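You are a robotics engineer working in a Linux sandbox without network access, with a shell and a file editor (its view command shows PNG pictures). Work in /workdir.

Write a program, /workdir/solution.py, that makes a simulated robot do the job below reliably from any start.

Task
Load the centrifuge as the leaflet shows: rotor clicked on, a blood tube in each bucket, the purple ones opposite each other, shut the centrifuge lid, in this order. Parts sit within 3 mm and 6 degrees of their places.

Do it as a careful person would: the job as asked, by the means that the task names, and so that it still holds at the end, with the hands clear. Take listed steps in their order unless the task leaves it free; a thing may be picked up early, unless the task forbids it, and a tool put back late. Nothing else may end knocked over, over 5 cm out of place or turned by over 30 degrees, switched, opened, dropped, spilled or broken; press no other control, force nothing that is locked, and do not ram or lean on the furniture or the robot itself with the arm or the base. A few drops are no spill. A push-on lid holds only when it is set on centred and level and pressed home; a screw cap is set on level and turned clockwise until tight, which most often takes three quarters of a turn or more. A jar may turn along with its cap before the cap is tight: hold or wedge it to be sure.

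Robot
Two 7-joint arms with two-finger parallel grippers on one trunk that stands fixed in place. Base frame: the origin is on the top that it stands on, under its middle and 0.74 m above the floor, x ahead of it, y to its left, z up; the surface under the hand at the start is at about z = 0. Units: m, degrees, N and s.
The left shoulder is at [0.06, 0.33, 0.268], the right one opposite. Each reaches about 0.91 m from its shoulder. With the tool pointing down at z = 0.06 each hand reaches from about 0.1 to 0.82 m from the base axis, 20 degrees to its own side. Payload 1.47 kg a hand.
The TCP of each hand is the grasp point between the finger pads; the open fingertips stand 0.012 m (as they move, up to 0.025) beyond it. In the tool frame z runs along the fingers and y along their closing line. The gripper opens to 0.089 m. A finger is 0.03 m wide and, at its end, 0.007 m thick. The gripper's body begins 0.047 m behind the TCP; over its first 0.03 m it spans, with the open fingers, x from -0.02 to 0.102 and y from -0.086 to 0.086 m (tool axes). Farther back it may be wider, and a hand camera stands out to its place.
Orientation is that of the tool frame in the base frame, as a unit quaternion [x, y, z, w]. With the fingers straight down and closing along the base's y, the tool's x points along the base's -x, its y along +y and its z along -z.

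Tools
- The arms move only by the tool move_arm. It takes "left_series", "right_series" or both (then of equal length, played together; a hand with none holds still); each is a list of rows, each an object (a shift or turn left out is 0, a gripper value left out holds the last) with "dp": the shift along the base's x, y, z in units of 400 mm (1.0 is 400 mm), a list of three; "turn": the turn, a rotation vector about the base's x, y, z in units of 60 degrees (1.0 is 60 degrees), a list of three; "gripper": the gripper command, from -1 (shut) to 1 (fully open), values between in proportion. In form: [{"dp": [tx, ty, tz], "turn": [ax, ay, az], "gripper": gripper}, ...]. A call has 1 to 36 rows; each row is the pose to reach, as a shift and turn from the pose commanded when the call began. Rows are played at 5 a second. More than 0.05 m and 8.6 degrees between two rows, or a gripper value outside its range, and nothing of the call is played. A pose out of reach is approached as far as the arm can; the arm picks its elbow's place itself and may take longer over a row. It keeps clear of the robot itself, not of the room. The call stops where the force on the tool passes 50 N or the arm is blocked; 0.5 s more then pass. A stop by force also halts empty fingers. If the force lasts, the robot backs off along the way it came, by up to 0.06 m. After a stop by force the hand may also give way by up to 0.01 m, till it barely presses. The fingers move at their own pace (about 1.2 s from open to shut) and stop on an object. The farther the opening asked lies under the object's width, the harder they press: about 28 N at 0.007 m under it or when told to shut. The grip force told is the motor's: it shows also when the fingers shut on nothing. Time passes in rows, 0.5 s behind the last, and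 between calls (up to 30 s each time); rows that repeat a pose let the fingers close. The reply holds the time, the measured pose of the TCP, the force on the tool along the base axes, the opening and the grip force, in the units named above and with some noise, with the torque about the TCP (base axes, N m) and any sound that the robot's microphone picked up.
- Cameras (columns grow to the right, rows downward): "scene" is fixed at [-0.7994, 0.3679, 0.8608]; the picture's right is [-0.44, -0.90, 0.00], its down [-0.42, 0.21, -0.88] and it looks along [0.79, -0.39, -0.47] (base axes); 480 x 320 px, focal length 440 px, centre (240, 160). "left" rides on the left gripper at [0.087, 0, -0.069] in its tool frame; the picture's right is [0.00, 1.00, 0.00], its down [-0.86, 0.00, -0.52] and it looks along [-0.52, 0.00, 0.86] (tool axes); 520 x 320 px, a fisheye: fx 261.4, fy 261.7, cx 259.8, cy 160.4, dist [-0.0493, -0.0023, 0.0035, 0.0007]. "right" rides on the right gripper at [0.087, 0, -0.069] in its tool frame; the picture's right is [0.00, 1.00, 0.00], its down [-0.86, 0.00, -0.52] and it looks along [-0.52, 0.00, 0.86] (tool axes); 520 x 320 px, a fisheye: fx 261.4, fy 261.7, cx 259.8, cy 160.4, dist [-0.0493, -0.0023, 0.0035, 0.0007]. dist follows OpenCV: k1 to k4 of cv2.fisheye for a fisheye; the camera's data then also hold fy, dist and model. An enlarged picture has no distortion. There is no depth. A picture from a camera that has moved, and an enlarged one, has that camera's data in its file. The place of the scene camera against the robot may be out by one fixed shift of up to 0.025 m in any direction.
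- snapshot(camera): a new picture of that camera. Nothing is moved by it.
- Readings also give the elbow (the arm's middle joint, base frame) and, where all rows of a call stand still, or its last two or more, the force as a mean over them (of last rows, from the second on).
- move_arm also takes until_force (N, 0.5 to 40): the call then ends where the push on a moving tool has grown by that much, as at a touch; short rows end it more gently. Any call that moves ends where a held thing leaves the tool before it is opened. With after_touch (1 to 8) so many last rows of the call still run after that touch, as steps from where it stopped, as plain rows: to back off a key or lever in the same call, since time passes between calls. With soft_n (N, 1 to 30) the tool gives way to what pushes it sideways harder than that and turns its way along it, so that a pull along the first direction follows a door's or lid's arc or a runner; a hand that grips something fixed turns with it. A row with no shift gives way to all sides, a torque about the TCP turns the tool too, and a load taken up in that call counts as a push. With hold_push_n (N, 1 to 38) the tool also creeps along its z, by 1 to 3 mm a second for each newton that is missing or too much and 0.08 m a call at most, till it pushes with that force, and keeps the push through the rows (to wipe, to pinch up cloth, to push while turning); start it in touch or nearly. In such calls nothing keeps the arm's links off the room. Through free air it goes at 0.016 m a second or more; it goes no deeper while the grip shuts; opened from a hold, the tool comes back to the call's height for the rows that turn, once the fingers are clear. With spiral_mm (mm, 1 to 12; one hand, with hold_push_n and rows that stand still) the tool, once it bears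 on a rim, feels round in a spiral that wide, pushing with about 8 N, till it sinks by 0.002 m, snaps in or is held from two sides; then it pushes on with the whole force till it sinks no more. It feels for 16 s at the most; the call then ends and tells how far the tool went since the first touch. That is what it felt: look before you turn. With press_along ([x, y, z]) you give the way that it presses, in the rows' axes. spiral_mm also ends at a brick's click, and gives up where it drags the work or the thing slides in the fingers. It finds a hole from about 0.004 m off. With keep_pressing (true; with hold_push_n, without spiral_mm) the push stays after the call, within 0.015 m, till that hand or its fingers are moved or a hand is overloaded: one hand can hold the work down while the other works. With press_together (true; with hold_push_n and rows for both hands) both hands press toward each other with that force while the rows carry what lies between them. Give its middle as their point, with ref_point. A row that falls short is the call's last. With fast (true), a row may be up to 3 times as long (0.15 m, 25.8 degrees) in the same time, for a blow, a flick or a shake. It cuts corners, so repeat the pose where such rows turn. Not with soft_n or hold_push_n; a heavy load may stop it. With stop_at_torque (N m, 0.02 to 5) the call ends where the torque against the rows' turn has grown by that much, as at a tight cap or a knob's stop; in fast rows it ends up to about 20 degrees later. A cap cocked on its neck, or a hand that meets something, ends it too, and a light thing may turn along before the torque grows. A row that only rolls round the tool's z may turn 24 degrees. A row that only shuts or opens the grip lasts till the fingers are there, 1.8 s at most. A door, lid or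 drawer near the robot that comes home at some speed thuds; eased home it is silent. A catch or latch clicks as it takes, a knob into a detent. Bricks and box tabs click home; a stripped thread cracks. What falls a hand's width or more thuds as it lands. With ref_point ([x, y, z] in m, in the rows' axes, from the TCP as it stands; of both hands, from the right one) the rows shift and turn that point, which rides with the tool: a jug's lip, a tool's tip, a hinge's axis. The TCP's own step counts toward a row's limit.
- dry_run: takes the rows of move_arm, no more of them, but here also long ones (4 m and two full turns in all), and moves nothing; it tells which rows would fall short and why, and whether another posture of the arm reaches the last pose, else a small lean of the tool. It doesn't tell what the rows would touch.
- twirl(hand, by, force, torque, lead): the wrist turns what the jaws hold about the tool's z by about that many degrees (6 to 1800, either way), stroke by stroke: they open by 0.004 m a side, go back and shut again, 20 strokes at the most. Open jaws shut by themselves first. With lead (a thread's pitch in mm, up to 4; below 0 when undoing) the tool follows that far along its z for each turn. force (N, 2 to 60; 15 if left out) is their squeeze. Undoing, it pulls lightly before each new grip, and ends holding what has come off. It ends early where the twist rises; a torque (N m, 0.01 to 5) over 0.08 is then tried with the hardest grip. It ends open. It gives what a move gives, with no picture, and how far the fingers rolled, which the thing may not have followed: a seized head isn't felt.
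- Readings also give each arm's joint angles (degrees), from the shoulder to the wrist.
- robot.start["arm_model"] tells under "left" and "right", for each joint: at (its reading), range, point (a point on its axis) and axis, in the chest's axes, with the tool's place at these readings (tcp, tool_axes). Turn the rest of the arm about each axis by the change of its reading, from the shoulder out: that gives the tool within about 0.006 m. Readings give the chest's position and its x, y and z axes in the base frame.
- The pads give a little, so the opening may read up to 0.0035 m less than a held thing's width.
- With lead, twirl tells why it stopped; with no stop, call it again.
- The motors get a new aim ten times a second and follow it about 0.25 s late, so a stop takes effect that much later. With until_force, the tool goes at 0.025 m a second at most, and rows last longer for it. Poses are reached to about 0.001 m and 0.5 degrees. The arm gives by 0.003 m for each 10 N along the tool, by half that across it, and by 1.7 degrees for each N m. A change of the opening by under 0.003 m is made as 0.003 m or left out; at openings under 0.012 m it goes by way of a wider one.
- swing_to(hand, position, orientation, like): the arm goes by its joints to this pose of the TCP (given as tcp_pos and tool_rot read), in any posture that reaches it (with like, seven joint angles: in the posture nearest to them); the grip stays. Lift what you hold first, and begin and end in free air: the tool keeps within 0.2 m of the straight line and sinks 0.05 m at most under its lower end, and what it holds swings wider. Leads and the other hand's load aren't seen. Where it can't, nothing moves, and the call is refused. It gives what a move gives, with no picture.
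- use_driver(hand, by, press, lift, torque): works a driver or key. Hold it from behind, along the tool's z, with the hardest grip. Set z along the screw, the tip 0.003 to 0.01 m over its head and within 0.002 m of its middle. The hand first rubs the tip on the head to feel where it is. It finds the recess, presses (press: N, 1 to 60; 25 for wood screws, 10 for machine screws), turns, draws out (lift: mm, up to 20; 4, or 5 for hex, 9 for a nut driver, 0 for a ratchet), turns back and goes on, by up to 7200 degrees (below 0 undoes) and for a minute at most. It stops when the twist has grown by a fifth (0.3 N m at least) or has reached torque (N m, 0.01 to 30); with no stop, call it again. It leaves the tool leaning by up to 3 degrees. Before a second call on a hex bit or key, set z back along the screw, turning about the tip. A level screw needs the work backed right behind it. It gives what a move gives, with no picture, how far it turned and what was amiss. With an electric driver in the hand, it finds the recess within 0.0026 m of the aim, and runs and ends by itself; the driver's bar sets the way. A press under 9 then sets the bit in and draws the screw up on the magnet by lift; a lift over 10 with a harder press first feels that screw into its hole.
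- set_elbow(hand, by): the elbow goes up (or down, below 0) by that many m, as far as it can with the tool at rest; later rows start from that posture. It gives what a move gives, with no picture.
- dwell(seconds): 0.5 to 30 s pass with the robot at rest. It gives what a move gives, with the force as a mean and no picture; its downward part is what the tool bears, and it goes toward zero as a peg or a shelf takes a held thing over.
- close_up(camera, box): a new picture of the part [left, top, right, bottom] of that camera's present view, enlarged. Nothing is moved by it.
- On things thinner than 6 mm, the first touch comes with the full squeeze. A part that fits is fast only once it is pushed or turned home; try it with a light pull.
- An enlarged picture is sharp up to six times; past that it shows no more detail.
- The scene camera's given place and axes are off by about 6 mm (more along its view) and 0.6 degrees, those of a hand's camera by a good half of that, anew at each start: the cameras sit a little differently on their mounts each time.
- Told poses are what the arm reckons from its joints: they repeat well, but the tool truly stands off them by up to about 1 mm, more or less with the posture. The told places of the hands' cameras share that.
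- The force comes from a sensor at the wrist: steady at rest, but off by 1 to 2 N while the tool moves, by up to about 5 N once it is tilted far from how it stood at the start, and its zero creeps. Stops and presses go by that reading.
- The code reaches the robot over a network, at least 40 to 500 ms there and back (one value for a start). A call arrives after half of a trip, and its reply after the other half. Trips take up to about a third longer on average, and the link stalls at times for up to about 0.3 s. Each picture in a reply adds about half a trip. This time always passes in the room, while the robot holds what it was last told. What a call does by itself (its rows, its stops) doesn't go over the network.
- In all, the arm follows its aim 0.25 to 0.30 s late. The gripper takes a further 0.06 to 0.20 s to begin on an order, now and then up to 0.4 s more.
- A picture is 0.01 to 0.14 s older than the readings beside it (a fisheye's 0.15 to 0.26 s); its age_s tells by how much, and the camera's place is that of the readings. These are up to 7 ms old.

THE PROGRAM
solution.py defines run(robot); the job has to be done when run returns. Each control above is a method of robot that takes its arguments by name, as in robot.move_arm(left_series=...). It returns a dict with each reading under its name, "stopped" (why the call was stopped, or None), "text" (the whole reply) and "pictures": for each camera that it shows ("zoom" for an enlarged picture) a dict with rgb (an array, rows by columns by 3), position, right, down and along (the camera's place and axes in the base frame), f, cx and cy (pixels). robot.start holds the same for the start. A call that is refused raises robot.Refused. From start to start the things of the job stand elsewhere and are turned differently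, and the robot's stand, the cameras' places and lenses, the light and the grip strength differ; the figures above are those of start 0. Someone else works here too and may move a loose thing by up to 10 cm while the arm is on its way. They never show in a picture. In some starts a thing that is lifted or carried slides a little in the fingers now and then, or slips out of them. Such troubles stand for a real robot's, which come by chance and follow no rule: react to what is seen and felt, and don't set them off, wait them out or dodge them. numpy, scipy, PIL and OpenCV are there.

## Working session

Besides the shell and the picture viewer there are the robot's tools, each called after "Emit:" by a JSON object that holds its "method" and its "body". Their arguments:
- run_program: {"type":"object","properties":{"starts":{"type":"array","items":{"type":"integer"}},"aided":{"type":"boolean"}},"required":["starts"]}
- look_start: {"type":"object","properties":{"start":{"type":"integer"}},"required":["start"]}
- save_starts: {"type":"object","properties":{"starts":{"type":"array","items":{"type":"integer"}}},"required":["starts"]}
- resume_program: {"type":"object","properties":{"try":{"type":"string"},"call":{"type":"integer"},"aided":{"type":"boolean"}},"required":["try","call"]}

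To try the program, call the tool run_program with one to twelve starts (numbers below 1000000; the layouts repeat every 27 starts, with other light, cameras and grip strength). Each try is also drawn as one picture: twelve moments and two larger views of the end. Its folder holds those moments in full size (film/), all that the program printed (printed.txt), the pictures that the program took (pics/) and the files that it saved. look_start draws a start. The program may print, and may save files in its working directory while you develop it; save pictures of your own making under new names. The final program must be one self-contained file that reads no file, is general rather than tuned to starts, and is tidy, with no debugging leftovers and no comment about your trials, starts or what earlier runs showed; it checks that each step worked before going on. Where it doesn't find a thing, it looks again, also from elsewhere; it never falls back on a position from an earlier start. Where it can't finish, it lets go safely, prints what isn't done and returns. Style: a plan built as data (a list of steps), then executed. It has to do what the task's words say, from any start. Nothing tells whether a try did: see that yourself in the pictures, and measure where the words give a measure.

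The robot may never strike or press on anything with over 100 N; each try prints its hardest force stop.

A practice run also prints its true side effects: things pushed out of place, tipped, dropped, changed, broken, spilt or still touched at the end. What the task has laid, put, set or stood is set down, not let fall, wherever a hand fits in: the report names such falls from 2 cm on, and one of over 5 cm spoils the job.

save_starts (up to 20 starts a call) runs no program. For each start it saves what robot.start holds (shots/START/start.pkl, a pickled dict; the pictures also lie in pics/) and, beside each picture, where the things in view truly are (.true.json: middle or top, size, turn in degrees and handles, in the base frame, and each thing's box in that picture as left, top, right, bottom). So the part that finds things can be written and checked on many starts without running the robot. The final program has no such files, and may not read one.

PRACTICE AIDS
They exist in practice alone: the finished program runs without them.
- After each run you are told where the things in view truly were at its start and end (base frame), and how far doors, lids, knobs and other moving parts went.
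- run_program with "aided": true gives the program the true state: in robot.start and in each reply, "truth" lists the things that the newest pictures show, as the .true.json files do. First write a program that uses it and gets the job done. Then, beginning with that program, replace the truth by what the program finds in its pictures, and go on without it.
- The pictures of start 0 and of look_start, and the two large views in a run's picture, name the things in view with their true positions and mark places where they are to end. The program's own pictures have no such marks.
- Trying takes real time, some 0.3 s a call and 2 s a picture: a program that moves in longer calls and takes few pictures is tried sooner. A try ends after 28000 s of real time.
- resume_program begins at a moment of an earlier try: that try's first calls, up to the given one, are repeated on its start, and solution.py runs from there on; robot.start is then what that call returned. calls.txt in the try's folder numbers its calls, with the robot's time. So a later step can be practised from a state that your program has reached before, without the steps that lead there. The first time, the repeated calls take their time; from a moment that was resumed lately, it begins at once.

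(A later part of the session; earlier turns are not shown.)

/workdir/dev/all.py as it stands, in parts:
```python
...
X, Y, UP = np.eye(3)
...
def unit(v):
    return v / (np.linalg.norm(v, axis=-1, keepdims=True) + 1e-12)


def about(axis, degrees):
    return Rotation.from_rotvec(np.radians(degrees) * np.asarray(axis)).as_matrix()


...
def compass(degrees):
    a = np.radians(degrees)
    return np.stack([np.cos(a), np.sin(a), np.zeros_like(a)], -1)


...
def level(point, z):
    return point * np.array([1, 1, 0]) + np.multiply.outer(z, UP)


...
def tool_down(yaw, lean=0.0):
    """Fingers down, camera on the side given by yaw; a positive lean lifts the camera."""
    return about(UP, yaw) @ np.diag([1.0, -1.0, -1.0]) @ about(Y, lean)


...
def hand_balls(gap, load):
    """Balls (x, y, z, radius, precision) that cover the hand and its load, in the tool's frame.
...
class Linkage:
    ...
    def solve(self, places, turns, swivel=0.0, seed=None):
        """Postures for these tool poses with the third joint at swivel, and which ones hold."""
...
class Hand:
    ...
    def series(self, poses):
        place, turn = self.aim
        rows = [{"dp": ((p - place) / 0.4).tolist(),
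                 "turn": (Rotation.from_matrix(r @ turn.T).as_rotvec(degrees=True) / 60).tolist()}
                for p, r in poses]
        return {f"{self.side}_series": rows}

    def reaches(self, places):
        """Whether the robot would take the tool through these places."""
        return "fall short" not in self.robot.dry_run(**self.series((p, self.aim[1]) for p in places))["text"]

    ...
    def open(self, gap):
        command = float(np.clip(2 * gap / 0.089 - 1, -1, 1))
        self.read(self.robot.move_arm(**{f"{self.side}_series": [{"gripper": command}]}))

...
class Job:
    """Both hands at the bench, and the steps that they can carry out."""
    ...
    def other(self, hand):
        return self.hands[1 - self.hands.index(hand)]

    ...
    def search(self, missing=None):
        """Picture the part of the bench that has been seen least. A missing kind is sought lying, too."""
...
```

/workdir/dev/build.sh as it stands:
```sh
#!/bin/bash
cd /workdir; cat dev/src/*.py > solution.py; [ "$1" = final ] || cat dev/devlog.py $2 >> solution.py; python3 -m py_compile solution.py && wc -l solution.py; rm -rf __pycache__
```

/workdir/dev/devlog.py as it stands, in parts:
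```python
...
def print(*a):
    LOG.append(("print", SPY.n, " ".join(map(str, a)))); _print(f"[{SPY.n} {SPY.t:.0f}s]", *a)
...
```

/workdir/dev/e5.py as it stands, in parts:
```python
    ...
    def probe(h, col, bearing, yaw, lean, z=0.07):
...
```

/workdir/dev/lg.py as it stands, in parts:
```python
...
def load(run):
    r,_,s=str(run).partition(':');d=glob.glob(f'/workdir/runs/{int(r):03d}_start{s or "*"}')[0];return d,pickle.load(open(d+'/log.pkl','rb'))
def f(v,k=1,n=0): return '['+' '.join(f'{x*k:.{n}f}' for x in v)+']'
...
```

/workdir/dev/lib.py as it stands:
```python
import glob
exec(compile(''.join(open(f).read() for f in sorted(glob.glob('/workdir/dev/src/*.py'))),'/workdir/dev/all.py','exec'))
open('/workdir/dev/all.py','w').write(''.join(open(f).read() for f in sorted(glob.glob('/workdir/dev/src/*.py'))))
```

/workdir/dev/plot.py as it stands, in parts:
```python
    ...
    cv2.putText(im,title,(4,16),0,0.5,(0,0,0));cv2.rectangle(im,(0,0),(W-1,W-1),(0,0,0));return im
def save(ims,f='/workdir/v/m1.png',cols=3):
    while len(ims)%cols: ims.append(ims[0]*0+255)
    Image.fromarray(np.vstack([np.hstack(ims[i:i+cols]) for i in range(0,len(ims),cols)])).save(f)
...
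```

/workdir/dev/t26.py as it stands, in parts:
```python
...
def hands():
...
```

Emit:
{"method": "run_program", "body": {"starts": [10821,21621,10809,10823,10824,10825,10802,10804,10810,10811,10812,10822]}}

```text
start 10821: the program ran to its end; ended at 704 s after 385 calls; force stops 0; side effects: none; picture: runs/029_start10821/film.png
truly, at the start (base frame, m): bucket middle [0.525, 0.52, 0.032], turned 78.0 degrees; bucket middle [0.595, 0.37, 0.032], turned 180.0 degrees; bucket middle [0.125, 0.267, 0.032], turned 155.0 degrees; bucket middle [0.171, 0.483, 0.032], turned -164.0 degrees; bucket middle [0.266, 0.673, 0.032], turned -179.0 degrees; bucket middle [0.313, 0.714, 0.032], turned 2.0 degrees; blood tube middle [0.41, 0.594, 0.048], turned -152.0 degrees; blood tube middle [0.363, 0.645, 0.048], turned -127.0 degrees; blood tube middle [0.36, 0.545, 0.048], turned -102.0 degrees; blood tube middle [0.408, 0.544, 0.048], turned -77.0 degrees; blood tube middle [0.362, 0.595, 0.048], turned -52.0 degrees; blood tube middle [0.411, 0.644, 0.048], turned -27.0 degrees; rotor middle [0.177, 0.057, 0.028], turned -27.0 degrees; centrifuge lid middle [0.497, 0.3, 0.246], turned to 100.0 degrees (shut 0.0, open 100.0)
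truly, at the end (base frame, m): bucket middle [0.345, 0.348, 0.086], turned 79.0 degrees; bucket middle [0.304, 0.324, 0.086], turned 148.0 degrees; bucket middle [0.304, 0.276, 0.086], turned 13.0 degrees; bucket middle [0.387, 0.277, 0.086], turned 115.0 degrees; bucket middle [0.387, 0.324, 0.086], turned -120.0 degrees; blood tube middle [0.345, 0.349, 0.108], turned 178.0 degrees; blood tube middle [0.304, 0.324, 0.108], turned -172.0 degrees; blood tube middle [0.387, 0.278, 0.108], turned 33.0 degrees; blood tube middle [0.345, 0.252, 0.108], turned -122.0 degrees; blood tube middle [0.387, 0.324, 0.108], turned -22.0 degrees; blood tube middle [0.304, 0.277, 0.108], turned -72.0 degrees; rotor middle [0.345, 0.3, 0.108], turned -30.0 degrees; centrifuge lid middle [0.341, 0.3, 0.141], turned to -0.0 degrees (shut 0.0, open 100.0); centrifuge middle [0.335, 0.3, 0.067], turned -90.0 degrees; bucket rack middle [0.255, 0.545, 0.02], turned -90.0 degrees; tube rack middle [0.385, 0.595, 0.023], turned -92.0 degrees
truly, parts that move: centrifuge lid turns from 0 (shut) to 100 (open) degrees: 100 at the start, 0 to 100 on the way, -0 at the end
[223 417s] hang a bucket in ring 6: no bucket could be taken where it seemed to be
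[385 704s] The centrifuge is loaded and shut.
[385 704s] real 1406s cpu 95s

start 21621: the program ran to its end; ended at 757 s after 440 calls; force stops 0; side effects: none; picture: runs/029_start21621/film.png
truly, at the start (base frame, m): bucket middle [0.525, 0.52, 0.032], turned 78.0 degrees; bucket middle [0.595, 0.37, 0.032], turned 180.0 degrees; bucket middle [0.125, 0.267, 0.032], turned 155.0 degrees; bucket middle [0.171, 0.483, 0.032], turned -164.0 degrees; bucket middle [0.266, 0.673, 0.032], turned -179.0 degrees; bucket middle [0.313, 0.714, 0.032], turned 2.0 degrees; blood tube middle [0.41, 0.594, 0.048], turned -152.0 degrees; blood tube middle [0.363, 0.645, 0.048], turned -127.0 degrees; blood tube middle [0.36, 0.545, 0.048], turned -102.0 degrees; blood tube middle [0.408, 0.544, 0.048], turned -77.0 degrees; blood tube middle [0.362, 0.595, 0.048], turned -52.0 degrees; blood tube middle [0.411, 0.644, 0.048], turned -27.0 degrees; rotor middle [0.177, 0.057, 0.028], turned -27.0 degrees; centrifuge lid middle [0.497, 0.3, 0.246], turned to 100.0 degrees (shut 0.0, open 100.0)
truly, at the end (base frame, m): bucket middle [0.345, 0.348, 0.086], turned 81.0 degrees; bucket middle [0.304, 0.323, 0.086], turned 150.0 degrees; bucket middle [0.304, 0.276, 0.086], turned 39.0 degrees; bucket middle [0.387, 0.277, 0.086], turned 117.0 degrees; bucket middle [0.387, 0.325, 0.086], turned -120.0 degrees; blood tube middle [0.345, 0.349, 0.108], turned 178.0 degrees; blood tube middle [0.303, 0.324, 0.108], turned -172.0 degrees; blood tube middle [0.346, 0.252, 0.108], turned -122.0 degrees; blood tube middle [0.387, 0.325, 0.108], turned -67.0 degrees; blood tube middle [0.305, 0.276, 0.108], turned -72.0 degrees; rotor middle [0.345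, 0.3, 0.108], turned -30.0 degrees; centrifuge lid middle [0.341, 0.3, 0.141], turned to -0.0 degrees (shut 0.0, open 100.0); centrifuge middle [0.335, 0.3, 0.067], turned -90.0 degrees; bucket rack middle [0.255, 0.545, 0.02], turned -90.0 degrees; tube rack middle [0.385, 0.594, 0.023], turned -92.0 degrees
truly, parts that move: centrifuge lid turns from 0 (shut) to 100 (open) degrees: 100 at the start, 0 to 100 on the way, -0 at the end
[224 392s] hang a bucket in ring 6: no bucket could be taken where it seemed to be
[282 515s] hang a bucket in ring 6: the bucket has tipped in the fingers
[440 757s] The centrifuge is loaded and shut.
[440 757s] real 1586s cpu 125s

start 10809: the program ran to its end; ended at 585 s after 318 calls; force stops 0; side effects: none; picture: runs/029_start10809/film.png
truly, at the start (base frame, m): bucket middle [0.036, 0.072, 0.032], turned -136.0 degrees; bucket middle [0.108, -0.167, 0.032], turned 112.0 degrees; bucket middle [0.343, 0.084, 0.032], turned -94.0 degrees; bucket middle [0.217, 0.154, 0.032], turned 157.0 degrees; bucket middle [0.186, -0.313, 0.032], turned 37.0 degrees; bucket middle [0.234, -0.284, 0.032], turned 137.0 degrees; blood tube middle [0.24, 0.053, 0.048], turned -107.0 degrees; blood tube middle [0.171, 0.057, 0.048], turned -82.0 degrees; blood tube middle [0.239, -0.016, 0.048], turned -57.0 degrees; blood tube middle [0.274, 0.016, 0.048], turned -32.0 degrees; blood tube middle [0.205, 0.02, 0.048], turned -7.0 degrees; blood tube middle [0.206, 0.09, 0.048], turned 18.0 degrees; rotor middle [0.512, -0.435, 0.028], turned 107.0 degrees; centrifuge lid middle [0.493, -0.073, 0.246], turned to 100.0 degrees (shut 0.0, open 100.0)
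truly, at the end (base frame, m): bucket middle [0.374, -0.226, 0.086], turned -137.0 degrees; blood tube middle [0.352, -0.146, 0.108], turned -137.0 degrees; blood tube middle [0.373, -0.226, 0.108], turned -142.0 degrees; blood tube middle [0.42, -0.213, 0.108], turned -62.0 degrees; blood tube middle [0.398, -0.133, 0.108], turned -82.0 degrees; blood tube middle [0.433, -0.167, 0.108], turned 1.0 degrees; centrifuge lid middle [0.382, -0.184, 0.141], turned to -0.0 degrees (shut 0.0, open 100.0); centrifuge middle [0.378, -0.187, 0.067], turned -45.0 degrees; bucket rack middle [0.148, -0.071, 0.02], turned -45.0 degrees; tube rack middle [0.222, 0.036, 0.023], turned -47.0 degrees
truly, parts that move: centrifuge lid turns from 0 (shut) to 100 (open) degrees: 100 at the start, -0 to 100 on the way, -0 at the end
[318 585s] The centrifuge is loaded and shut.
[318 585s] real 1219s cpu 26s

start 10823: the program ran to its end; ended at 932 s after 628 calls; force stops 0; side effects: none; picture: runs/029_start10823/film.png
truly, at the start (base frame, m): bucket middle [0.152, 0.11, 0.032], turned -20.0 degrees; bucket middle [0.149, -0.273, 0.032], turned 38.0 degrees; bucket middle [0.375, 0.149, 0.032], turned 150.0 degrees; bucket middle [0.465, 0.104, 0.032], turned -97.0 degrees; bucket middle [0.03, -0.233, 0.032], turned -77.0 degrees; bucket middle [0.161, -0.003, 0.032], turned -35.0 degrees; blood tube middle [0.285, 0.026, 0.048], turned -105.0 degrees; blood tube middle [0.216, 0.027, 0.048], turned -80.0 degrees; blood tube middle [0.286, -0.044, 0.048], turned -55.0 degrees; blood tube middle [0.32, -0.01, 0.048], turned -30.0 degrees; blood tube middle [0.251, -0.008, 0.048], turned -5.0 degrees; blood tube middle [0.25, 0.061, 0.048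], turned 20.0 degrees; rotor middle [0.471, -0.408, 0.028], turned 131.0 degrees; centrifuge lid middle [0.493, -0.073, 0.246], turned to 100.0 degrees (shut 0.0, open 100.0)
truly, at the end (base frame, m): bucket middle [0.149, -0.273, 0.032], turned 38.0 degrees; bucket middle [0.34, -0.193, 0.086], turned -22.0 degrees; bucket middle [0.398, -0.134, 0.086], turned -171.0 degrees; blood tube middle [0.285, 0.026, 0.048], turned -105.0 degrees; blood tube middle [0.216, 0.027, 0.048], turned -80.0 degrees; blood tube middle [0.286, -0.044, 0.048], turned -55.0 degrees; blood tube middle [0.32, -0.01, 0.048], turned -30.0 degrees; blood tube middle [0.251, -0.008, 0.048], turned -5.0 degrees; blood tube middle [0.25, 0.061, 0.048], turned 20.0 degrees; rotor middle [0.385, -0.18, 0.108], turned -165.0 degrees; centrifuge lid middle [0.493, -0.073, 0.246], turned to 100.0 degrees (shut 0.0, open 100.0); bucket rack middle [0.148, -0.071, 0.02], turned -45.0 degrees; centrifuge middle [0.378, -0.187, 0.067], turned -45.0 degrees; tube rack middle [0.268, 0.009, 0.023], turned -45.0 degrees
truly, parts that move: centrifuge lid turns from 0 (shut) to 100 (open) degrees: 100 at the start, 100 to 100 on the way, 100 at the end
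[273 429s] hang a bucket in ring 6: no bucket could be taken where it seemed to be
[342 526s] hang a bucket in ring 6: no bucket could be taken where it seemed to be
[418 634s] hang a bucket in ring 6: no bucket could be taken where it seemed to be
[491 732s] hang a bucket in ring 6: no bucket could be taken where it seemed to be
[559 824s] hang a bucket in ring 6: no bucket could be taken where it seemed to be
[627 924s] hang a bucket in ring 6: no bucket could be taken where it seemed to be
[628 932s] Not done: hang a bucket in ring 6; put a red tube in bucket 2; put a red tube in bucket 3; put a red tube in bucket 5; put a red tube in bucket 6; put a purple tube in bucket 1; put a purple tube in bucket 4; shut the lid
[628 932s] real 1628s cpu 78s

start 10824: the program ran to its end; ended at 591 s after 324 calls; force stops 0; side effects: none; picture: runs/029_start10824/film.png
truly, at the start (base frame, m): bucket middle [0.437, 0.109, 0.032], turned -67.0 degrees; bucket middle [0.437, 0.028, 0.032], turned 164.0 degrees; bucket middle [0.239, 0.127, 0.032], turned -120.0 degrees; bucket middle [0.087, -0.132, 0.032], turned 127.0 degrees; bucket middle [-0.03, -0.108, 0.032], turned -88.0 degrees; bucket middle [0.146, 0.107, 0.032], turned 55.0 degrees; blood tube middle [0.26, 0.029, 0.048], turned -102.0 degrees; blood tube middle [0.191, 0.027, 0.048], turned -77.0 degrees; blood tube middle [0.265, -0.041, 0.048], turned -52.0 degrees; blood tube middle [0.297, -0.005, 0.048], turned -27.0 degrees; blood tube middle [0.228, -0.007, 0.048], turned -2.0 degrees; blood tube middle [0.223, 0.062, 0.048], turned 23.0 degrees; rotor middle [0.354, -0.487, 0.028], turned -47.0 degrees; centrifuge lid middle [0.493, -0.073, 0.246], turned to 100.0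 degrees (shut 0.0, open 100.0)
truly, at the end (base frame, m): bucket middle [0.339, -0.193, 0.086], turned -74.0 degrees; bucket middle [0.351, -0.147, 0.086], turned -59.0 degrees; bucket middle [0.432, -0.168, 0.086], turned -177.0 degrees; bucket middle [0.398, -0.134, 0.086], turned 39.0 degrees; blood tube middle [0.399, -0.134, 0.108], turned -77.0 degrees; blood tube middle [0.351, -0.147, 0.108], turned 3.0 degrees; rotor middle [0.385, -0.18, 0.108], turned 16.0 degrees; centrifuge lid middle [0.382, -0.183, 0.141], turned to -0.0 degrees (shut 0.0, open 100.0); centrifuge middle [0.378, -0.187, 0.067], turned -45.0 degrees; bucket rack middle [0.148, -0.071, 0.02], turned -45.0 degrees; tube rack middle [0.243, 0.011, 0.023], turned -42.0 degrees
truly, parts that move: centrifuge lid turns from 0 (shut) to 100 (open) degrees: 100 at the start, -0 to 100 on the way, -0 at the end
[324 591s] The centrifuge is loaded and shut.
[324 591s] real 1208s cpu 26s

start 10825: the program ran to its end; ended at 545 s after 333 calls; force stops 0; side effects: none; picture: runs/029_start10825/film.png
truly, at the start (base frame, m): bucket middle [0.296, 0.118, 0.032], turned -7.0 degrees; bucket middle [0.239, -0.352, 0.032], turned -161.0 degrees; bucket middle [0.09, 0.113, 0.032], turned 159.0 degrees; bucket middle [0.193, -0.262, 0.032], turned -7.0 degrees; bucket middle [0.154, 0.098, 0.032], turned 75.0 degrees; bucket middle [0.075, 0.032, 0.032], turned 40.0 degrees; blood tube middle [0.258, 0.009, 0.048], turned -109.0 degrees; blood tube middle [0.189, 0.014, 0.048], turned -84.0 degrees; blood tube middle [0.255, -0.061, 0.048], turned -59.0 degrees; blood tube middle [0.291, -0.029, 0.048], turned -34.0 degrees; blood tube middle [0.222,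 -0.023, 0.048], turned -9.0 degrees; blood tube middle [0.225, 0.046, 0.048], turned 16.0 degrees; rotor middle [0.484, -0.432, 0.028], turned 129.0 degrees; centrifuge lid middle [0.493, -0.073, 0.246], turned to 100.0 degrees (shut 0.0, open 100.0)
truly, at the end (base frame, m): bucket middle [0.419, -0.214, 0.086], turned 109.0 degrees; bucket middle [0.431, -0.168, 0.086], turned 153.0 degrees; bucket middle [0.351, -0.146, 0.086], turned 162.0 degrees; rotor middle [0.385, -0.18, 0.108], turned -165.0 degrees; centrifuge lid middle [0.382, -0.184, 0.141], turned to -0.0 degrees (shut 0.0, open 100.0); centrifuge middle [0.378, -0.187, 0.067], turned -45.0 degrees; bucket rack middle [0.148, -0.071, 0.02], turned -45.0 degrees; tube rack middle [0.24, -0.008, 0.023], turned -49.0 degrees
truly, parts that move: centrifuge lid turns from 0 (shut) to 100 (open) degrees: 100 at the start, 0 to 100 on the way, -0 at the end
[63 103s] hang a bucket in ring 1: the bucket slipped out of the fingers
[333 545s] The centrifuge is loaded and shut.
[333 545s] real 1129s cpu 25s

start 10802: the program ran to its end; ended at 488 s after 320 calls; force stops 0; side effects: none; picture: runs/029_start10802/film.png
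truly, at the start (base frame, m): bucket middle [0.086, -0.16, 0.032], turned -76.0 degrees; bucket middle [0.157, -0.195, 0.032], turned 60.0 degrees; bucket middle [0.202, -0.303, 0.032], turned 26.0 degrees; bucket middle [0.008, -0.186, 0.032], turned 129.0 degrees; bucket middle [0.015, -0.1, 0.032], turned 148.0 degrees; bucket middle [0.228, -0.359, 0.032], turned 27.0 degrees; blood tube middle [0.342, 0.108, 0.048], turned -77.0 degrees; blood tube middle [0.28, 0.077, 0.048], turned -52.0 degrees; blood tube middle [0.376, 0.048, 0.048], turned -27.0 degrees; blood tube middle [0.39, 0.093, 0.048], turned -2.0 degrees; blood tube middle [0.328, 0.062, 0.048], turned 23.0 degrees; blood tube middle [0.295, 0.123, 0.048], turned 48.0 degrees; rotor middle [0.486, -0.42, 0.028], turned 116.0 degrees; centrifuge lid middle [0.493, -0.073, 0.246], turned to 100.0 degrees (shut 0.0, open 100.0)
truly, at the end (base frame, m): bucket middle [0.352, -0.147, 0.086], turned 46.0 degrees; blood tube middle [0.352, -0.146, 0.108], turned -32.0 degrees; rotor middle [0.385, -0.18, 0.108], turned -165.0 degrees; centrifuge lid middle [0.382, -0.184, 0.141], turned to -0.0 degrees (shut 0.0, open 100.0); centrifuge middle [0.378, -0.187, 0.067], turned -45.0 degrees; bucket rack middle [0.148, -0.071, 0.02], turned -45.0 degrees
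truly, parts that move: centrifuge lid turns from 0 (shut) to 100 (open) degrees: 100 at the start, 0 to 100 on the way, -0 at the end
[320 488s] The centrifuge is loaded and shut.
[320 488s] real 1057s cpu 30s

start 10804: the program ran to its end; ended at 577 s after 320 calls; force stops 0; side effects: none; picture: runs/029_start10804/film.png
truly, at the start (base frame, m): bucket middle [0.167, -0.294, 0.032], turned 13.0 degrees; bucket middle [0.314, 0.018, 0.032], turned -28.0 degrees; bucket middle [0.495, 0.007, 0.032], turned -109.0 degrees; bucket middle [0.057, -0.199, 0.032], turned 55.0 degrees; bucket middle [0.103, -0.232, 0.032], turned 150.0 degrees; bucket middle [0.007, -0.112, 0.032], turned 151.0 degrees; blood tube middle [0.221, -0.004, 0.048], turned -110.0 degrees; blood tube middle [0.152, 0.003, 0.048], turned -85.0 degrees; blood tube middle [0.217, -0.073, 0.048], turned -60.0 degrees; blood tube middle [0.253, -0.042, 0.048], turned -35.0 degrees; blood tube middle [0.185, -0.035, 0.048], turned -10.0 degrees; blood tube middle [0.189, 0.034, 0.048], turned 15.0 degrees; rotor middle [0.465, -0.596, 0.028], turned 159.0 degrees; centrifuge lid middle [0.493, -0.143, 0.246], turned to 100.0 degrees (shut 0.0, open 100.0)
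truly, at the end (base frame, m): bucket middle [0.373, -0.297, 0.086], turned 101.0 degrees; bucket middle [0.339, -0.263, 0.086], turned -79.0 degrees; blood tube middle [0.374, -0.297, 0.108], turned -145.0 degrees; blood tube middle [0.34, -0.264, 0.108], turned -105.0 degrees; blood tube middle [0.399, -0.205, 0.108], turned -55.0 degrees; centrifuge lid middle [0.382, -0.254, 0.141], turned to -0.0 degrees (shut 0.0, open 100.0); centrifuge middle [0.378, -0.258, 0.067], turned -45.0 degrees; bucket rack middle [0.148, -0.141, 0.02], turned -45.0 degrees; tube rack middle [0.203, -0.02, 0.023], turned -50.0 degrees
truly, parts that move: centrifuge lid turns from 0 (shut) to 100 (open) degrees: 100 at the start, -0 to 100 on the way, -0 at the end
[320 577s] The centrifuge is loaded and shut.
[320 577s] real 1167s cpu 41s

start 10810: the program ran to its end; ended at 521 s after 326 calls; force stops 0; side effects: none; picture: runs/029_start10810/film.png
truly, at the start (base frame, m): bucket middle [0.428, -0.219, 0.032], turned 162.0 degrees; bucket middle [0.281, -0.242, 0.032], turned 19.0 degrees; bucket middle [0.265, -0.189, 0.032], turned -68.0 degrees; bucket middle [0.111, 0.21, 0.032], turned -176.0 degrees; bucket middle [0.068, -0.042, 0.032], turned 81.0 degrees; bucket middle [0.078, -0.137, 0.032], turned 173.0 degrees; blood tube middle [0.161, 0.082, 0.048], turned -63.0 degrees; blood tube middle [0.109, 0.037, 0.048], turned -38.0 degrees; blood tube middle [0.209, 0.032, 0.048], turned -13.0 degrees; blood tube middle [0.211, 0.08, 0.048], turned 12.0 degrees; blood tube middle [0.159, 0.035, 0.048], turned 37.0 degrees; blood tube middle [0.111, 0.085, 0.048], turned 62.0 degrees; rotor middle [0.676, -0.197, 0.028], turned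 -170.0 degrees; centrifuge lid middle [0.45, 0.148, 0.246], turned to 100.0 degrees (shut 0.0, open 100.0)
truly, at the end (base frame, m): bucket middle [0.402, -0.003, 0.086], turned -78.0 degrees; bucket middle [0.475, 0.037, 0.086], turned -147.0 degrees; bucket middle [0.426, 0.038, 0.086], turned -8.0 degrees; bucket middle [0.426, -0.045, 0.086], turned 126.0 degrees; bucket middle [0.474, -0.045, 0.086], turned 52.0 degrees; bucket middle [0.498, -0.004, 0.086], turned 129.0 degrees; blood tube middle [0.498, -0.005, 0.108], turned -108.0 degrees; blood tube middle [0.475, 0.037, 0.108], turned -136.0 degrees; blood tube middle [0.426, -0.045, 0.108], turned -42.0 degrees; blood tube middle [0.402, -0.003, 0.108], turned -18.0 degrees; blood tube middle [0.427, 0.038, 0.108], turned 8.0 degrees; blood tube middle [0.474, -0.046, 0.108], turned 33.0 degrees; rotor middle [0.45, -0.004, 0.108], turned -120.0 degrees; centrifuge lid middle [0.45, -0.009, 0.141], turned to -0.0 degrees (shut 0.0, open 100.0); centrifuge middle [0.45, -0.014, 0.067], turned 0.0 degrees; bucket rack middle [0.205, -0.094, 0.02], turned 0.0 degrees
truly, parts that move: centrifuge lid turns from 0 (shut) to 100 (open) degrees: 100 at the start, -0 to 100 on the way, -0 at the end
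[326 521s] The centrifuge is loaded and shut.
[326 521s] real 1116s cpu 24s

start 10811: the program ran to its end; ended at 524 s after 336 calls; force stops 0; side effects: none; picture: runs/029_start10811/film.png
truly, at the start (base frame, m): bucket middle [0.284, -0.028, 0.032], turned 175.0 degrees; bucket middle [0.282, 0.063, 0.032], turned -126.0 degrees; bucket middle [0.328, 0.031, 0.032], turned 134.0 degrees; bucket middle [0.406, 0.086, 0.032], turned 136.0 degrees; bucket middle [0.157, -0.007, 0.032], turned 62.0 degrees; bucket middle [0.555, 0.264, 0.032], turned 90.0 degrees; blood tube middle [0.119, 0.179, 0.048], turned -15.0 degrees; blood tube middle [0.117, 0.109, 0.048], turned 10.0 degrees; blood tube middle [0.188, 0.179, 0.048], turned 35.0 degrees; blood tube middle [0.155, 0.214, 0.048], turned 60.0 degrees; blood tube middle [0.153, 0.144, 0.048], turned 85.0 degrees; blood tube middle [0.083, 0.144, 0.048], turned 110.0 degrees; rotor middle [0.586, 0.469, 0.028], turned 138.0 degrees; centrifuge lid middle [0.214, 0.422, 0.246], turned to 100.0 degrees (shut 0.0, open 100.0)
truly, at the end (base frame, m): bucket middle [0.288, 0.282, 0.086], turned -63.0 degrees; bucket middle [0.355, 0.35, 0.086], turned -63.0 degrees; bucket middle [0.276, 0.327, 0.086], turned -129.0 degrees; bucket middle [0.335, 0.269, 0.086], turned -151.0 degrees; bucket middle [0.308, 0.362, 0.086], turned 69.0 degrees; bucket middle [0.368, 0.304, 0.086], turned 129.0 degrees; blood tube middle [0.355, 0.35, 0.108], turned -105.0 degrees; blood tube middle [0.308, 0.362, 0.108], turned 120.0 degrees; blood tube middle [0.368, 0.304, 0.108], turned 140.0 degrees; blood tube middle [0.276, 0.327, 0.108], turned 125.0 degrees; rotor middle [0.322,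 0.315, 0.108], turned 165.0 degrees; centrifuge lid middle [0.325, 0.311, 0.141], turned to -0.0 degrees (shut 0.0, open 100.0); centrifuge middle [0.329, 0.308, 0.067], turned 45.0 degrees; bucket rack middle [0.212, 0.078, 0.02], turned 45.0 degrees; tube rack middle [0.136, 0.162, 0.023], turned 44.0 degrees
truly, parts that move: centrifuge lid turns from 0 (shut) to 100 (open) degrees: 100 at the start, -0 to 100 on the way, -0 at the end
[336 524s] The centrifuge is loaded and shut.
[336 524s] real 1206s cpu 30s

start 10812: the program ran to its end; ended at 527 s after 325 calls; force stops 0; side effects: none; picture: runs/029_start10812/film.png
truly, at the start (base frame, m): bucket middle [0.331, 0.045, 0.032], turned -74.0 degrees; bucket middle [0.289, 0.002, 0.032], turned -39.0 degrees; bucket middle [0.217, -0.075, 0.032], turned -80.0 degrees; bucket middle [0.045, 0.217, 0.032], turned -133.0 degrees; bucket middle [0.415, 0.125, 0.032], turned -44.0 degrees; bucket middle [0.143, -0.042, 0.032], turned 56.0 degrees; blood tube middle [0.101, 0.165, 0.048], turned -6.0 degrees; blood tube middle [0.111, 0.096, 0.048], turned 19.0 degrees; blood tube middle [0.169, 0.177, 0.048], turned 44.0 degrees; blood tube middle [0.13, 0.205, 0.048], turned 69.0 degrees; blood tube middle [0.14, 0.137, 0.048], turned 94.0 degrees; blood tube middle [0.072, 0.124, 0.048], turned 119.0 degrees; rotor middle [0.555, 0.441, 0.028], turned 166.0 degrees; centrifuge lid middle [0.214, 0.422, 0.246], turned to 100.0 degrees (shut 0.0, open 100.0)
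truly, at the end (base frame, m): bucket middle [0.276, 0.327, 0.086], turned 22.0 degrees; bucket middle [0.335, 0.269, 0.086], turned 35.0 degrees; bucket middle [0.289, 0.281, 0.086], turned 43.0 degrees; bucket middle [0.31, 0.361, 0.086], turned 39.0 degrees; blood tube middle [0.356, 0.349, 0.108], turned 40.0 degrees; blood tube middle [0.31, 0.362, 0.108], turned 19.0 degrees; blood tube middle [0.368, 0.303, 0.108], turned 29.0 degrees; blood tube middle [0.29, 0.281, 0.108], turned 144.0 degrees; blood tube middle [0.335, 0.27, 0.108], turned 79.0 degrees; centrifuge lid middle [0.325, 0.311, 0.141], turned to -0.0 degrees (shut 0.0, open 100.0); centrifuge middle [0.329, 0.308, 0.067], turned 45.0 degrees; bucket rack middle [0.212, 0.078, 0.02], turned 45.0 degrees; tube rack middle [0.12, 0.15, 0.023], turned 54.0 degrees
truly, parts that move: centrifuge lid turns from 0 (shut) to 100 (open) degrees: 100 at the start, -0 to 100 on the way, -0 at the end
[325 527s] The centrifuge is loaded and shut.
[325 527s] real 1121s cpu 31s

start 10822: the program ran to its end; ended at 1202 s after 626 calls; force stops 0; side effects: none; picture: runs/029_start10822/film.png
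truly, at the start (base frame, m): bucket middle [0.211, 0.142, 0.032], turned -177.0 degrees; bucket middle [0.104, -0.008, 0.032], turned 100.0 degrees; bucket middle [0.433, -0.201, 0.032], turned -177.0 degrees; bucket middle [0.021, -0.113, 0.032], turned 120.0 degrees; bucket middle [0.143, -0.221, 0.032], turned -62.0 degrees; bucket middle [0.37, -0.224, 0.032], turned 53.0 degrees; blood tube middle [0.23, 0.074, 0.048], turned -60.0 degrees; blood tube middle [0.18, 0.027, 0.048], turned -35.0 degrees; blood tube middle [0.28, 0.026, 0.048], turned -10.0 degrees; blood tube middle [0.28, 0.074, 0.048], turned 15.0 degrees; blood tube middle [0.23, 0.026, 0.048], turned 40.0 degrees; blood tube middle [0.18, 0.075, 0.048], turned 65.0 degrees; rotor middle [0.714, -0.069, 0.028], turned -178.0 degrees; centrifuge lid middle [0.45, 0.148, 0.246], turned to 100.0 degrees (shut 0.0, open 100.0)
truly, at the end (base frame, m): bucket middle [0.425, -0.045, 0.086], turned -162.0 degrees; bucket middle [0.426, 0.038, 0.086], turned 71.0 degrees; bucket middle [0.402, -0.003, 0.086], turned -56.0 degrees; bucket middle [0.164, -0.028, 0.012], turned 110.0 degrees; bucket middle [0.498, -0.004, 0.086], turned -93.0 degrees; bucket middle [0.474, 0.038, 0.086], turned -156.0 degrees; blood tube middle [0.23, 0.074, 0.048], turned -60.0 degrees; blood tube middle [0.18, 0.027, 0.048], turned -35.0 degrees; blood tube middle [0.28, 0.026, 0.048], turned -10.0 degrees; blood tube middle [0.28, 0.074, 0.048], turned 15.0 degrees; blood tube middle [0.23, 0.026, 0.048], turned 40.0 degrees; blood tube middle [0.18, 0.075, 0.048], turned 65.0 degrees; rotor middle [0.45, -0.004, 0.108], turned -120.0 degrees; centrifuge lid middle [0.45, 0.148, 0.246], turned to 100.0 degrees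 (shut 0.0, open 100.0)
truly, parts that move: centrifuge lid turns from 0 (shut) to 100 (open) degrees: 100 at the start, 100 to 100 on the way, 100 at the end
[92 167s] hang a bucket in ring 2: the bucket slipped out of the fingers
[195 348s] hang a bucket in ring 6: the fingers missed the bucket
[225 401s] hang a bucket in ring 6: the fingers missed the bucket
[358 654s] hang a bucket in ring 6: the other arm is in the way
[539 1019s] hang a bucket in ring 6: no bucket found within reach
[593 1124s] hang a bucket in ring 6: no bucket found within reach
[626 1201s] hang a bucket in ring 6: no bucket found within reach
[626 1201s] Not done: hang a bucket in ring 6; put a red tube in bucket 2; put a red tube in bucket 3; put a red tube in bucket 5; put a red tube in bucket 6; put a purple tube in bucket 1; put a purple tube in bucket 4; shut the lid
[626 1201s] real 2206s cpu 230s
```

```bash
cd /workdir/dev; cut -c1-60 /tmp/mock_new.txt | grep -c .; grep '!!' /tmp/mock_new.txt | cut -c1-200; python3 lg.py 29:10823 0 290 | grep -E "chosen|##|REFUSED|fit bucket|waiting|dry" | python3 -c "
import sys,re
for l in sys.stdin:
    if 'waiting' in l:
        print('W',*re.findall(r'bu\[1[3-6]\d -2[5-9]\d\][\d.]+',l),end=' ')
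    elif 'held' in l or '118.0]' in l: pass
    else: print(l.rstrip()[:100])
" | sed -n '14,50p'
```

```text
27
114 dry_run None
   chosen bucket [148 -275] left 12.9 lean -30
W bu[148 -275]1.0    fit bucket up [149.0 -275.4 64.0] d [1.1 0.1 0.0] tilt 0.0 share 0.92
124 dry_run None
   chosen bucket [160 -10] right 2.8 lean 0
W bu[149 -275]1.0    fit bucket up [161.1 -4.0 64.0] d [1.5 5.9 0.0] tilt 0.0 share 0.82
134 dry_run None
   chosen bucket [149 -275] right 9.7 lean -30
W bu[149 -275]1.2    fit bucket up [148.1 -274.2 64.0] d [-0.9 1.1 0.0] tilt 0.0 share 1.00
154 dry_run None
   chosen bucket [148 -274] right 13.1 lean -30
W bu[148 -274]1.0    fit bucket up [148.6 -275.5 64.0] d [0.5 -1.3 0.0] tilt 0.0 share 0.90
160 dry_run None
   chosen bucket [149 -276] left 17.9 lean -30
W bu[149 -276]1.0    fit bucket up [148.7 -275.3 64.0] d [0.0 0.2 0.0] tilt 0.0 share 0.95
170 dry_run None
   chosen bucket [371 147] left 2.0 lean 0
W bu[149 -275]1.0    fit bucket up [376.5 148.7 64.0] d [5.6 2.2 0.0] tilt 0.0 share 0.85
176 dry_run None
   chosen bucket [466 102] left 0.9 lean 0
W bu[149 -275]1.0    fit bucket up [466.6 102.9 64.0] d [0.8 0.7 0.0] tilt 0.0 share 0.85
197 dry_run None
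   chosen bucket [149 -275] left 21.6 lean -18
W bu[149 -275]1.0    fit bucket up [149.2 -274.5 64.0] d [0.6 0.8 0.0] tilt 0.0 share 0.89
218 dry_run None
   chosen bucket [149 -274] right 24.6 lean -30
W bu[149 -274]1.1    fit bucket up [148.0 -274.3 64.0] d [-1.2 0.2 0.0] tilt 0.0 share 1.00
229 dry_run None
   chosen bucket [148 -274] right 25.7 lean -30
W bu[148 -274]1.1    fit bucket up [148.2 -275.1 64.0] d [0.3 -0.9 0.0] tilt 0.0 share 0.95
235 dry_run None
   chosen bucket [148 -275] right 31.7 lean -30
W bu[148 -275]1.0    fit bucket up [148.6 -276.0 64.0] d [0.4 -0.8 0.0] tilt 0.0 share 0.95
241 dry_run None
   chosen bucket [149 -276] left 32.8 lean -18
W bu[149 -276]1.1    fit bucket up [149.2 -274.6 64.0] d [0.6 1.4 0.0] tilt 0.0 share 0.96
251 dry_run None
```

```bash
cd /workdir/dev; cat > t52.py <<'EOF'
import sys,glob
from lg import *
import collections
cnt=collections.Counter();shown=0
for d in sorted(glob.glob('/workdir/runs/02[3-9]_start*'))+sorted(glob.glob('/workdir/runs/03*_start*')):
    try: L=pickle.load(open(d+'/log.pkl','rb'))
    except Exception: continue
    for e in L:
        if e[0]=='chosen': ch=e
        if e[0]=='call' and e[2]=='dry_run' and 'fall short' in e[4]['text']:
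            cnt[d[14:]]+=1
            if cnt[d[14:]]<=(4 if '10823' in d else 1): print(d[14:],e[1],ch[3],f(ch[2]['top'],1000),e[4]['text'][:420].replace('\n',' '))
print(cnt)
EOF
python3 t52.py; grep '^23 ' /tmp/mock_new.txt | cut -c1-300
```

```text
024_start1203 58 left [103 -223 64] left hand would fall short: row 5, 6 (row 5: the arm would meet the other arm; short by 0.047 m and 0.0 degrees; no clear posture reaches the last pose from here; it does with the tool turned by [-11.0, -11.0, 2.0] degrees about the base axes)
024_start150003 145 left [169 -289 64] left hand would fall short: row 3, 5, 6 (row 3: the arm would meet the robot's body; short by 0.006 m and 0.0 degrees; no clear posture reaches the last pose from here; it does with the tool turned by [-15.0, -2.0, 1.0] degrees about the base axes)
029_start10804 164 left [168 -295 64] left hand would fall short: row 3, 4 (row 3: the arm would meet the robot's body; short by 0.045 m and 0.0 degrees; another posture of the arm reaches the last pose)
029_start10821 167 left [125 270 64] left hand would fall short: row 3, 4 (row 3: the arm would meet the robot's body; short by 0.034 m and 0.0 degrees; another posture of the arm reaches the last pose)
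029_start10823 84 left [148 -277 64] left hand would fall short: row 3, 4 (row 3: the arm would meet the robot's body; short by 0.022 m and 0.0 degrees; another posture of the arm reaches the last pose)
029_start10823 114 right [149 -275 64] right hand would fall short: row 3, 4 (row 3: the arm would meet the robot's body; short by 0.019 m and 0.0 degrees; another posture of the arm reaches the last pose)
029_start10823 124 left [148 -275 64] left hand would fall short: row 3 (row 3: the arm would meet the robot's body; short by 0.033 m and 0.0 degrees; another posture of the arm reaches the last pose)
029_start10823 154 right [149 -275 64] right hand would fall short: row 3, 4 (row 3: the arm would meet the robot's body; short by 0.041 m and 0.0 degrees; another posture of the arm reaches the last pose)
029_start21621 183 right [122 266 64] right hand would fall short: row 3, 4 (row 3: the arm would meet the robot's body; short by 0.008 m and 0.0 degrees; another posture of the arm reaches the last pose)
Counter({'029_start10823': 54, '029_start21621': 11, '029_start10821': 8, '024_start150003': 2, '024_start1203': 1, '029_start10804': 1})
23 R12 L12 R1.8 | R5.6/-30 L7.1/-18 R2.6 R1.8 R1.4/8 L3.6 | L0.7 L1.6/-8 L0.8/-8 L0.3 L1.3/8 L0.3 | lid r 0.5 0 0 swings 78 3448 cpu 28
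```

```bash
cd /workdir/dev; cat > p1.py <<'EOF'

def _run(robot):
    job = Job(robot); rng = np.random.default_rng(1); out = []
    for hand in job.hands:
        hand.open(0.041)
    for n in range(900):
        hand = job.hands[n % 2]; own = (n // 2) % 3 == 0
        if n == 700:
            for h in job.hands: h.open(0.08)
        sh = (hand if own else job.other(hand)).linkage.shoulder
        for _ in range(200):
            b = np.sign(-sh[1]) * rng.uniform(-20, 120); z = rng.uniform(0.02, 0.1)
            turn = about(UP, rng.uniform(0, 360)) @ about(X, rng.uniform(0, 45) * (rng.random() < 0.8)) @ tool_down(rng.uniform(0, 360))
            if turn[:, 2] @ compass(np.float64(b)) > 0.15: continue
            far = level(sh, z) + 0.2 * compass(np.float64(b)); P = np.array([far + 0.15 * UP, far, far - 0.08 * compass(np.float64(b))])
            q, ok = hand.linkage.solve(P, np.array([turn] * 3))
            if ok.all() and abs(q[0, 6] - hand.posture[6]) < 2.6: break
        poses = [(P[0], turn), (P[1], turn), (level(sh, z), turn)]
        try: text = robot.dry_run(**hand.series(poses))["text"]
        except robot.Refused as e: text = "refused " + str(e)
        out.append((hand.side, own, sh, hand.gap, poses, text))
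    pickle.dump(out, open("probe.pkl", "wb"))
    print(sum("(row 3" in o[-1] for o in out), out[0][-1][:200])
EOF
./build.sh dev dev/p1.py
```

```text
2167 solution.py
```

Emit:
{"method": "run_program", "body": {"starts": [10823]}}

```text
start 10823: the program ran to its end; ended at 239 s after 904 calls; force stops 0; side effects: none; picture: runs/030_start10823/film.png
truly, at the start (base frame, m): bucket middle [0.152, 0.11, 0.032], turned -20.0 degrees; bucket middle [0.149, -0.273, 0.032], turned 38.0 degrees; bucket middle [0.375, 0.149, 0.032], turned 150.0 degrees; bucket middle [0.465, 0.104, 0.032], turned -97.0 degrees; bucket middle [0.03, -0.233, 0.032], turned -77.0 degrees; bucket middle [0.161, -0.003, 0.032], turned -35.0 degrees; blood tube middle [0.285, 0.026, 0.048], turned -105.0 degrees; blood tube middle [0.216, 0.027, 0.048], turned -80.0 degrees; blood tube middle [0.286, -0.044, 0.048], turned -55.0 degrees; blood tube middle [0.32, -0.01, 0.048], turned -30.0 degrees; blood tube middle [0.251, -0.008, 0.048], turned -5.0 degrees; blood tube middle [0.25, 0.061, 0.048], turned 20.0 degrees; rotor middle [0.471, -0.408, 0.028], turned 131.0 degrees; centrifuge lid middle [0.493, -0.073, 0.246], turned to 100.0 degrees (shut 0.0, open 100.0)
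truly, at the end (base frame, m): bucket middle [0.152, 0.11, 0.032], turned -20.0 degrees; bucket middle [0.149, -0.273, 0.032], turned 38.0 degrees; bucket middle [0.375, 0.149, 0.032], turned 150.0 degrees; bucket middle [0.465, 0.104, 0.032], turned -97.0 degrees; bucket middle [0.03, -0.233, 0.032], turned -77.0 degrees; bucket middle [0.161, -0.003, 0.032], turned -35.0 degrees; blood tube middle [0.285, 0.026, 0.048], turned -105.0 degrees; blood tube middle [0.216, 0.027, 0.048], turned -80.0 degrees; blood tube middle [0.286, -0.044, 0.048], turned -55.0 degrees; blood tube middle [0.32, -0.01, 0.048], turned -30.0 degrees; blood tube middle [0.251, -0.008, 0.048], turned -5.0 degrees; blood tube middle [0.25, 0.061, 0.048], turned 20.0 degrees; rotor middle [0.471, -0.408, 0.028], turned 131.0 degrees; centrifuge lid middle [0.493, -0.073, 0.246], turned to 100.0 degrees (shut 0.0, open 100.0)
truly, parts that move: centrifuge lid turns from 0 (shut) to 100 (open) degrees: 100 at the start, 100 to 100 on the way, 100 at the end
[904 187s] 570 left hand would fall short: row 3 (row 3: the arm would meet the robot's body; short by 0.113 m and 0.0 degrees; no clear posture reaches the last pose from here)
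[904 187s] real 1531s cpu 13s
```

```bash
cd /workdir/dev; ls ../runs/030_start10823; cat > t53.py <<'EOF'
from lib import *
import pickle,re,collections
O=pickle.load(open('/workdir/runs/030_start10823/probe.pkl','rb'))
why=collections.Counter();D=[]
for side,own,sh,gap,poses,text in O:
    m=re.search(r'\(row (\d): ([^;]*); short by ([\d.]+) m and ([\d.]+)',text)
    why[(own,m.group(1),m.group(2)[:40]) if m else text[:40]]+=1
    if m and m.group(1)=='3' and float(m.group(4))<1:
        p=poses[2][0]+unit(poses[1][0]-poses[2][0])*float(m.group(3))
        D.append((side,own,sh,gap,p,poses[2][1],m.group(2)))
if __name__=='__main__':
    for k,v in why.most_common(12): print(v,k)
    G=collections.defaultdict(list)
    for side,own,sh,gap,p,R,w in D:
        if 'meet' not in w: continue
        b=hand_balls(gap,None);c=p+b[:,:3]@R.T;d=np.linalg.norm((c-sh)[:,:2],axis=1)-b[:,3];i=d.argmin()
        G[(w[19:30],round(gap,2),tuple(np.abs(b[i,1:2]).round(3))+tuple(b[i,[0,2]].round(3)))].append((d[i],c[i,2]))
    for k in sorted(G):
        if len(G[k])>3: a=np.array(G[k])*1000;print(k[0],k[1],np.array(k[2]),len(a),'d',np.percentile(a[:,0],[0,10,50,90,100]).round(),'z',np.percentile(a[:,1],[10,90]).round())
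EOF
python3 t53.py
```

```text
calls.txt
film
film.png
log.pkl
pics
printed.txt
probe.pkl
solution.py
251 (True, '3', "the arm would meet the robot's body")
226 (False, '1', 'the arm would meet the other arm')
225 (False, '3', "the arm would meet the robot's body")
94 (False, '3', 'the arm would meet the other arm')
39 (False, '1', "the arm would meet the robot's body")
21 (True, '2', "the arm would meet the robot's body")
18 (True, '1', "the arm would meet the robot's body")
16 (False, '2', "the arm would meet the robot's body")
8 (True, '1', 'joint 2, 7 at its end (1 is at the shoul')
1 (True, '1', 'joint 1, 2 at its end (1 is at the shoul')
1 (True, '1', 'joint 1, 2, 7 at its end (1 is at the sh')
the other a 0.04 [ 0.    -0.037 -0.1  ] 19 d [ 61.  62.  87. 109. 119.] z [127. 180.]
the other a 0.04 [ 0.007  0.093 -0.08 ] 22 d [ 51.  58.  63.  84. 110.] z [117. 202.]
the other a 0.04 [ 0.062  0.    -0.046] 36 d [ 62.  69. 104. 117. 128.] z [ 88. 142.]
the other a 0.08 [ 0.    -0.037 -0.1  ] 5 d [ 60.  65.  89. 115. 115.] z [135. 170.]
the other a 0.08 [ 0.007  0.093 -0.08 ] 5 d [59. 61. 65. 78. 85.] z [161. 199.]
the robot's 0.04 [ 0.    -0.037 -0.1  ] 13 d [61. 62. 64. 78. 81.] z [140. 185.]
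the robot's 0.04 [ 0.007  0.093 -0.08 ] 110 d [55. 59. 62. 70. 83.] z [102. 178.]
the robot's 0.04 [ 0.023 -0.011  0.017] 64 d [ 56.  71.  82.  88. 115.] z [29. 89.]
the robot's 0.04 [0.023 0.011 0.017] 45 d [67. 72. 80. 87. 89.] z [25. 91.]
the robot's 0.04 [ 0.062  0.    -0.046] 140 d [ 60.  63.  71.  80. 101.] z [ 81. 156.]
the robot's 0.08 [ 0.    -0.037 -0.1  ] 4 d [60. 65. 77. 83. 85.] z [117. 172.]
the robot's 0.08 [ 0.007  0.093 -0.08 ] 26 d [57. 60. 64. 78. 87.] z [108. 178.]
the robot's 0.08 [ 0.043 -0.011  0.009] 29 d [ 57.  70.  80.  87. 101.] z [24. 94.]
the robot's 0.08 [0.043 0.011 0.009] 15 d [65. 68. 76. 87. 88.] z [35. 91.]
the robot's 0.08 [ 0.076  0.    -0.061] 21 d [62. 63. 68. 77. 78.] z [ 96. 152.]
the robot's 0.08 [ 0.076  0.    -0.06 ] 5 d [62. 62. 63. 76. 76.] z [ 81. 167.]
```

```bash
cd /workdir/dev; cat > t54.py <<'EOF'
from t53 import *
im=np.full((520,1500,3),255,np.uint8)
for side,own,sh,gap,p,R,w in D:
    if 'body' not in w: continue
    b=hand_balls(gap,None);c=p+b[:,:3]@R.T;rad=np.linalg.norm((c-sh)[:,:2],axis=1);d=rad-b[:,3]
    for name,sel,col in (('tip',b[:,2]>-0.005,(255,0,0)),('knuckle',(b[:,2]<=-0.005)&(b[:,3]<0.0135),(0,160,0)),('rest',(b[:,2]<=-0.005)&(b[:,3]>=0.0135),(0,0,255))):
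        i=np.where(sel)[0][d[sel].argmin()]
        if d[i]>d.min()+0.02: continue
        first=d[i]==d.min()
        cv2.circle(im,(int((d[i]-0.04)*7000),int(510-c[i,2]*2400)),3,col,-1 if first else 1)
        if first:
            v=unit(level(c[i]-sh,0.0))*d[i]*[1,np.sign(-sh[1]),1]
            cv2.circle(im,(int(750+v[0]*3500),int(420-v[1]*3500)),3,col,-1)
            u=unit(level(sh-c[i],0.0))@R
            if name=='tip': cv2.circle(im,(int(1150+abs(np.degrees(np.arctan2(abs(u[1]),abs(u[0]))))*3.5),int(510-(d[i]-0.04)*7000)),3,col,-1)
for x in range(50,110,10): cv2.line(im,(int((x-40)*7),0),(int((x-40)*7),520),(200,200,200));cv2.putText(im,str(x),(int((x-40)*7),12),0,0.4,(0,0,0));cv2.line(im,(1150,510-(x-40)*7),(1480,510-(x-40)*7),(200,200,200));cv2.putText(im,str(x),(1125,510-(x-40)*7),0,0.4,(0,0,0))
for z in range(0,220,50): cv2.putText(im,str(z),(0,int(510-z*2.4)),0,0.4,(0,0,0))
for r in (60,80): cv2.circle(im,(750,420),int(r*3.5),(200,200,200))
Image.fromarray(im).save('/workdir/v/m1.png')
EOF
python3 t54.py
```

```text
Traceback (most recent call last):
  File "/workdir/dev/t54.py", line 19, in <module>
    Image.fromarray(im).save('/workdir/v/m1.png')
    ^^^^^
NameError: name 'Image' is not defined. Did you mean: 'ndimage'?
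```

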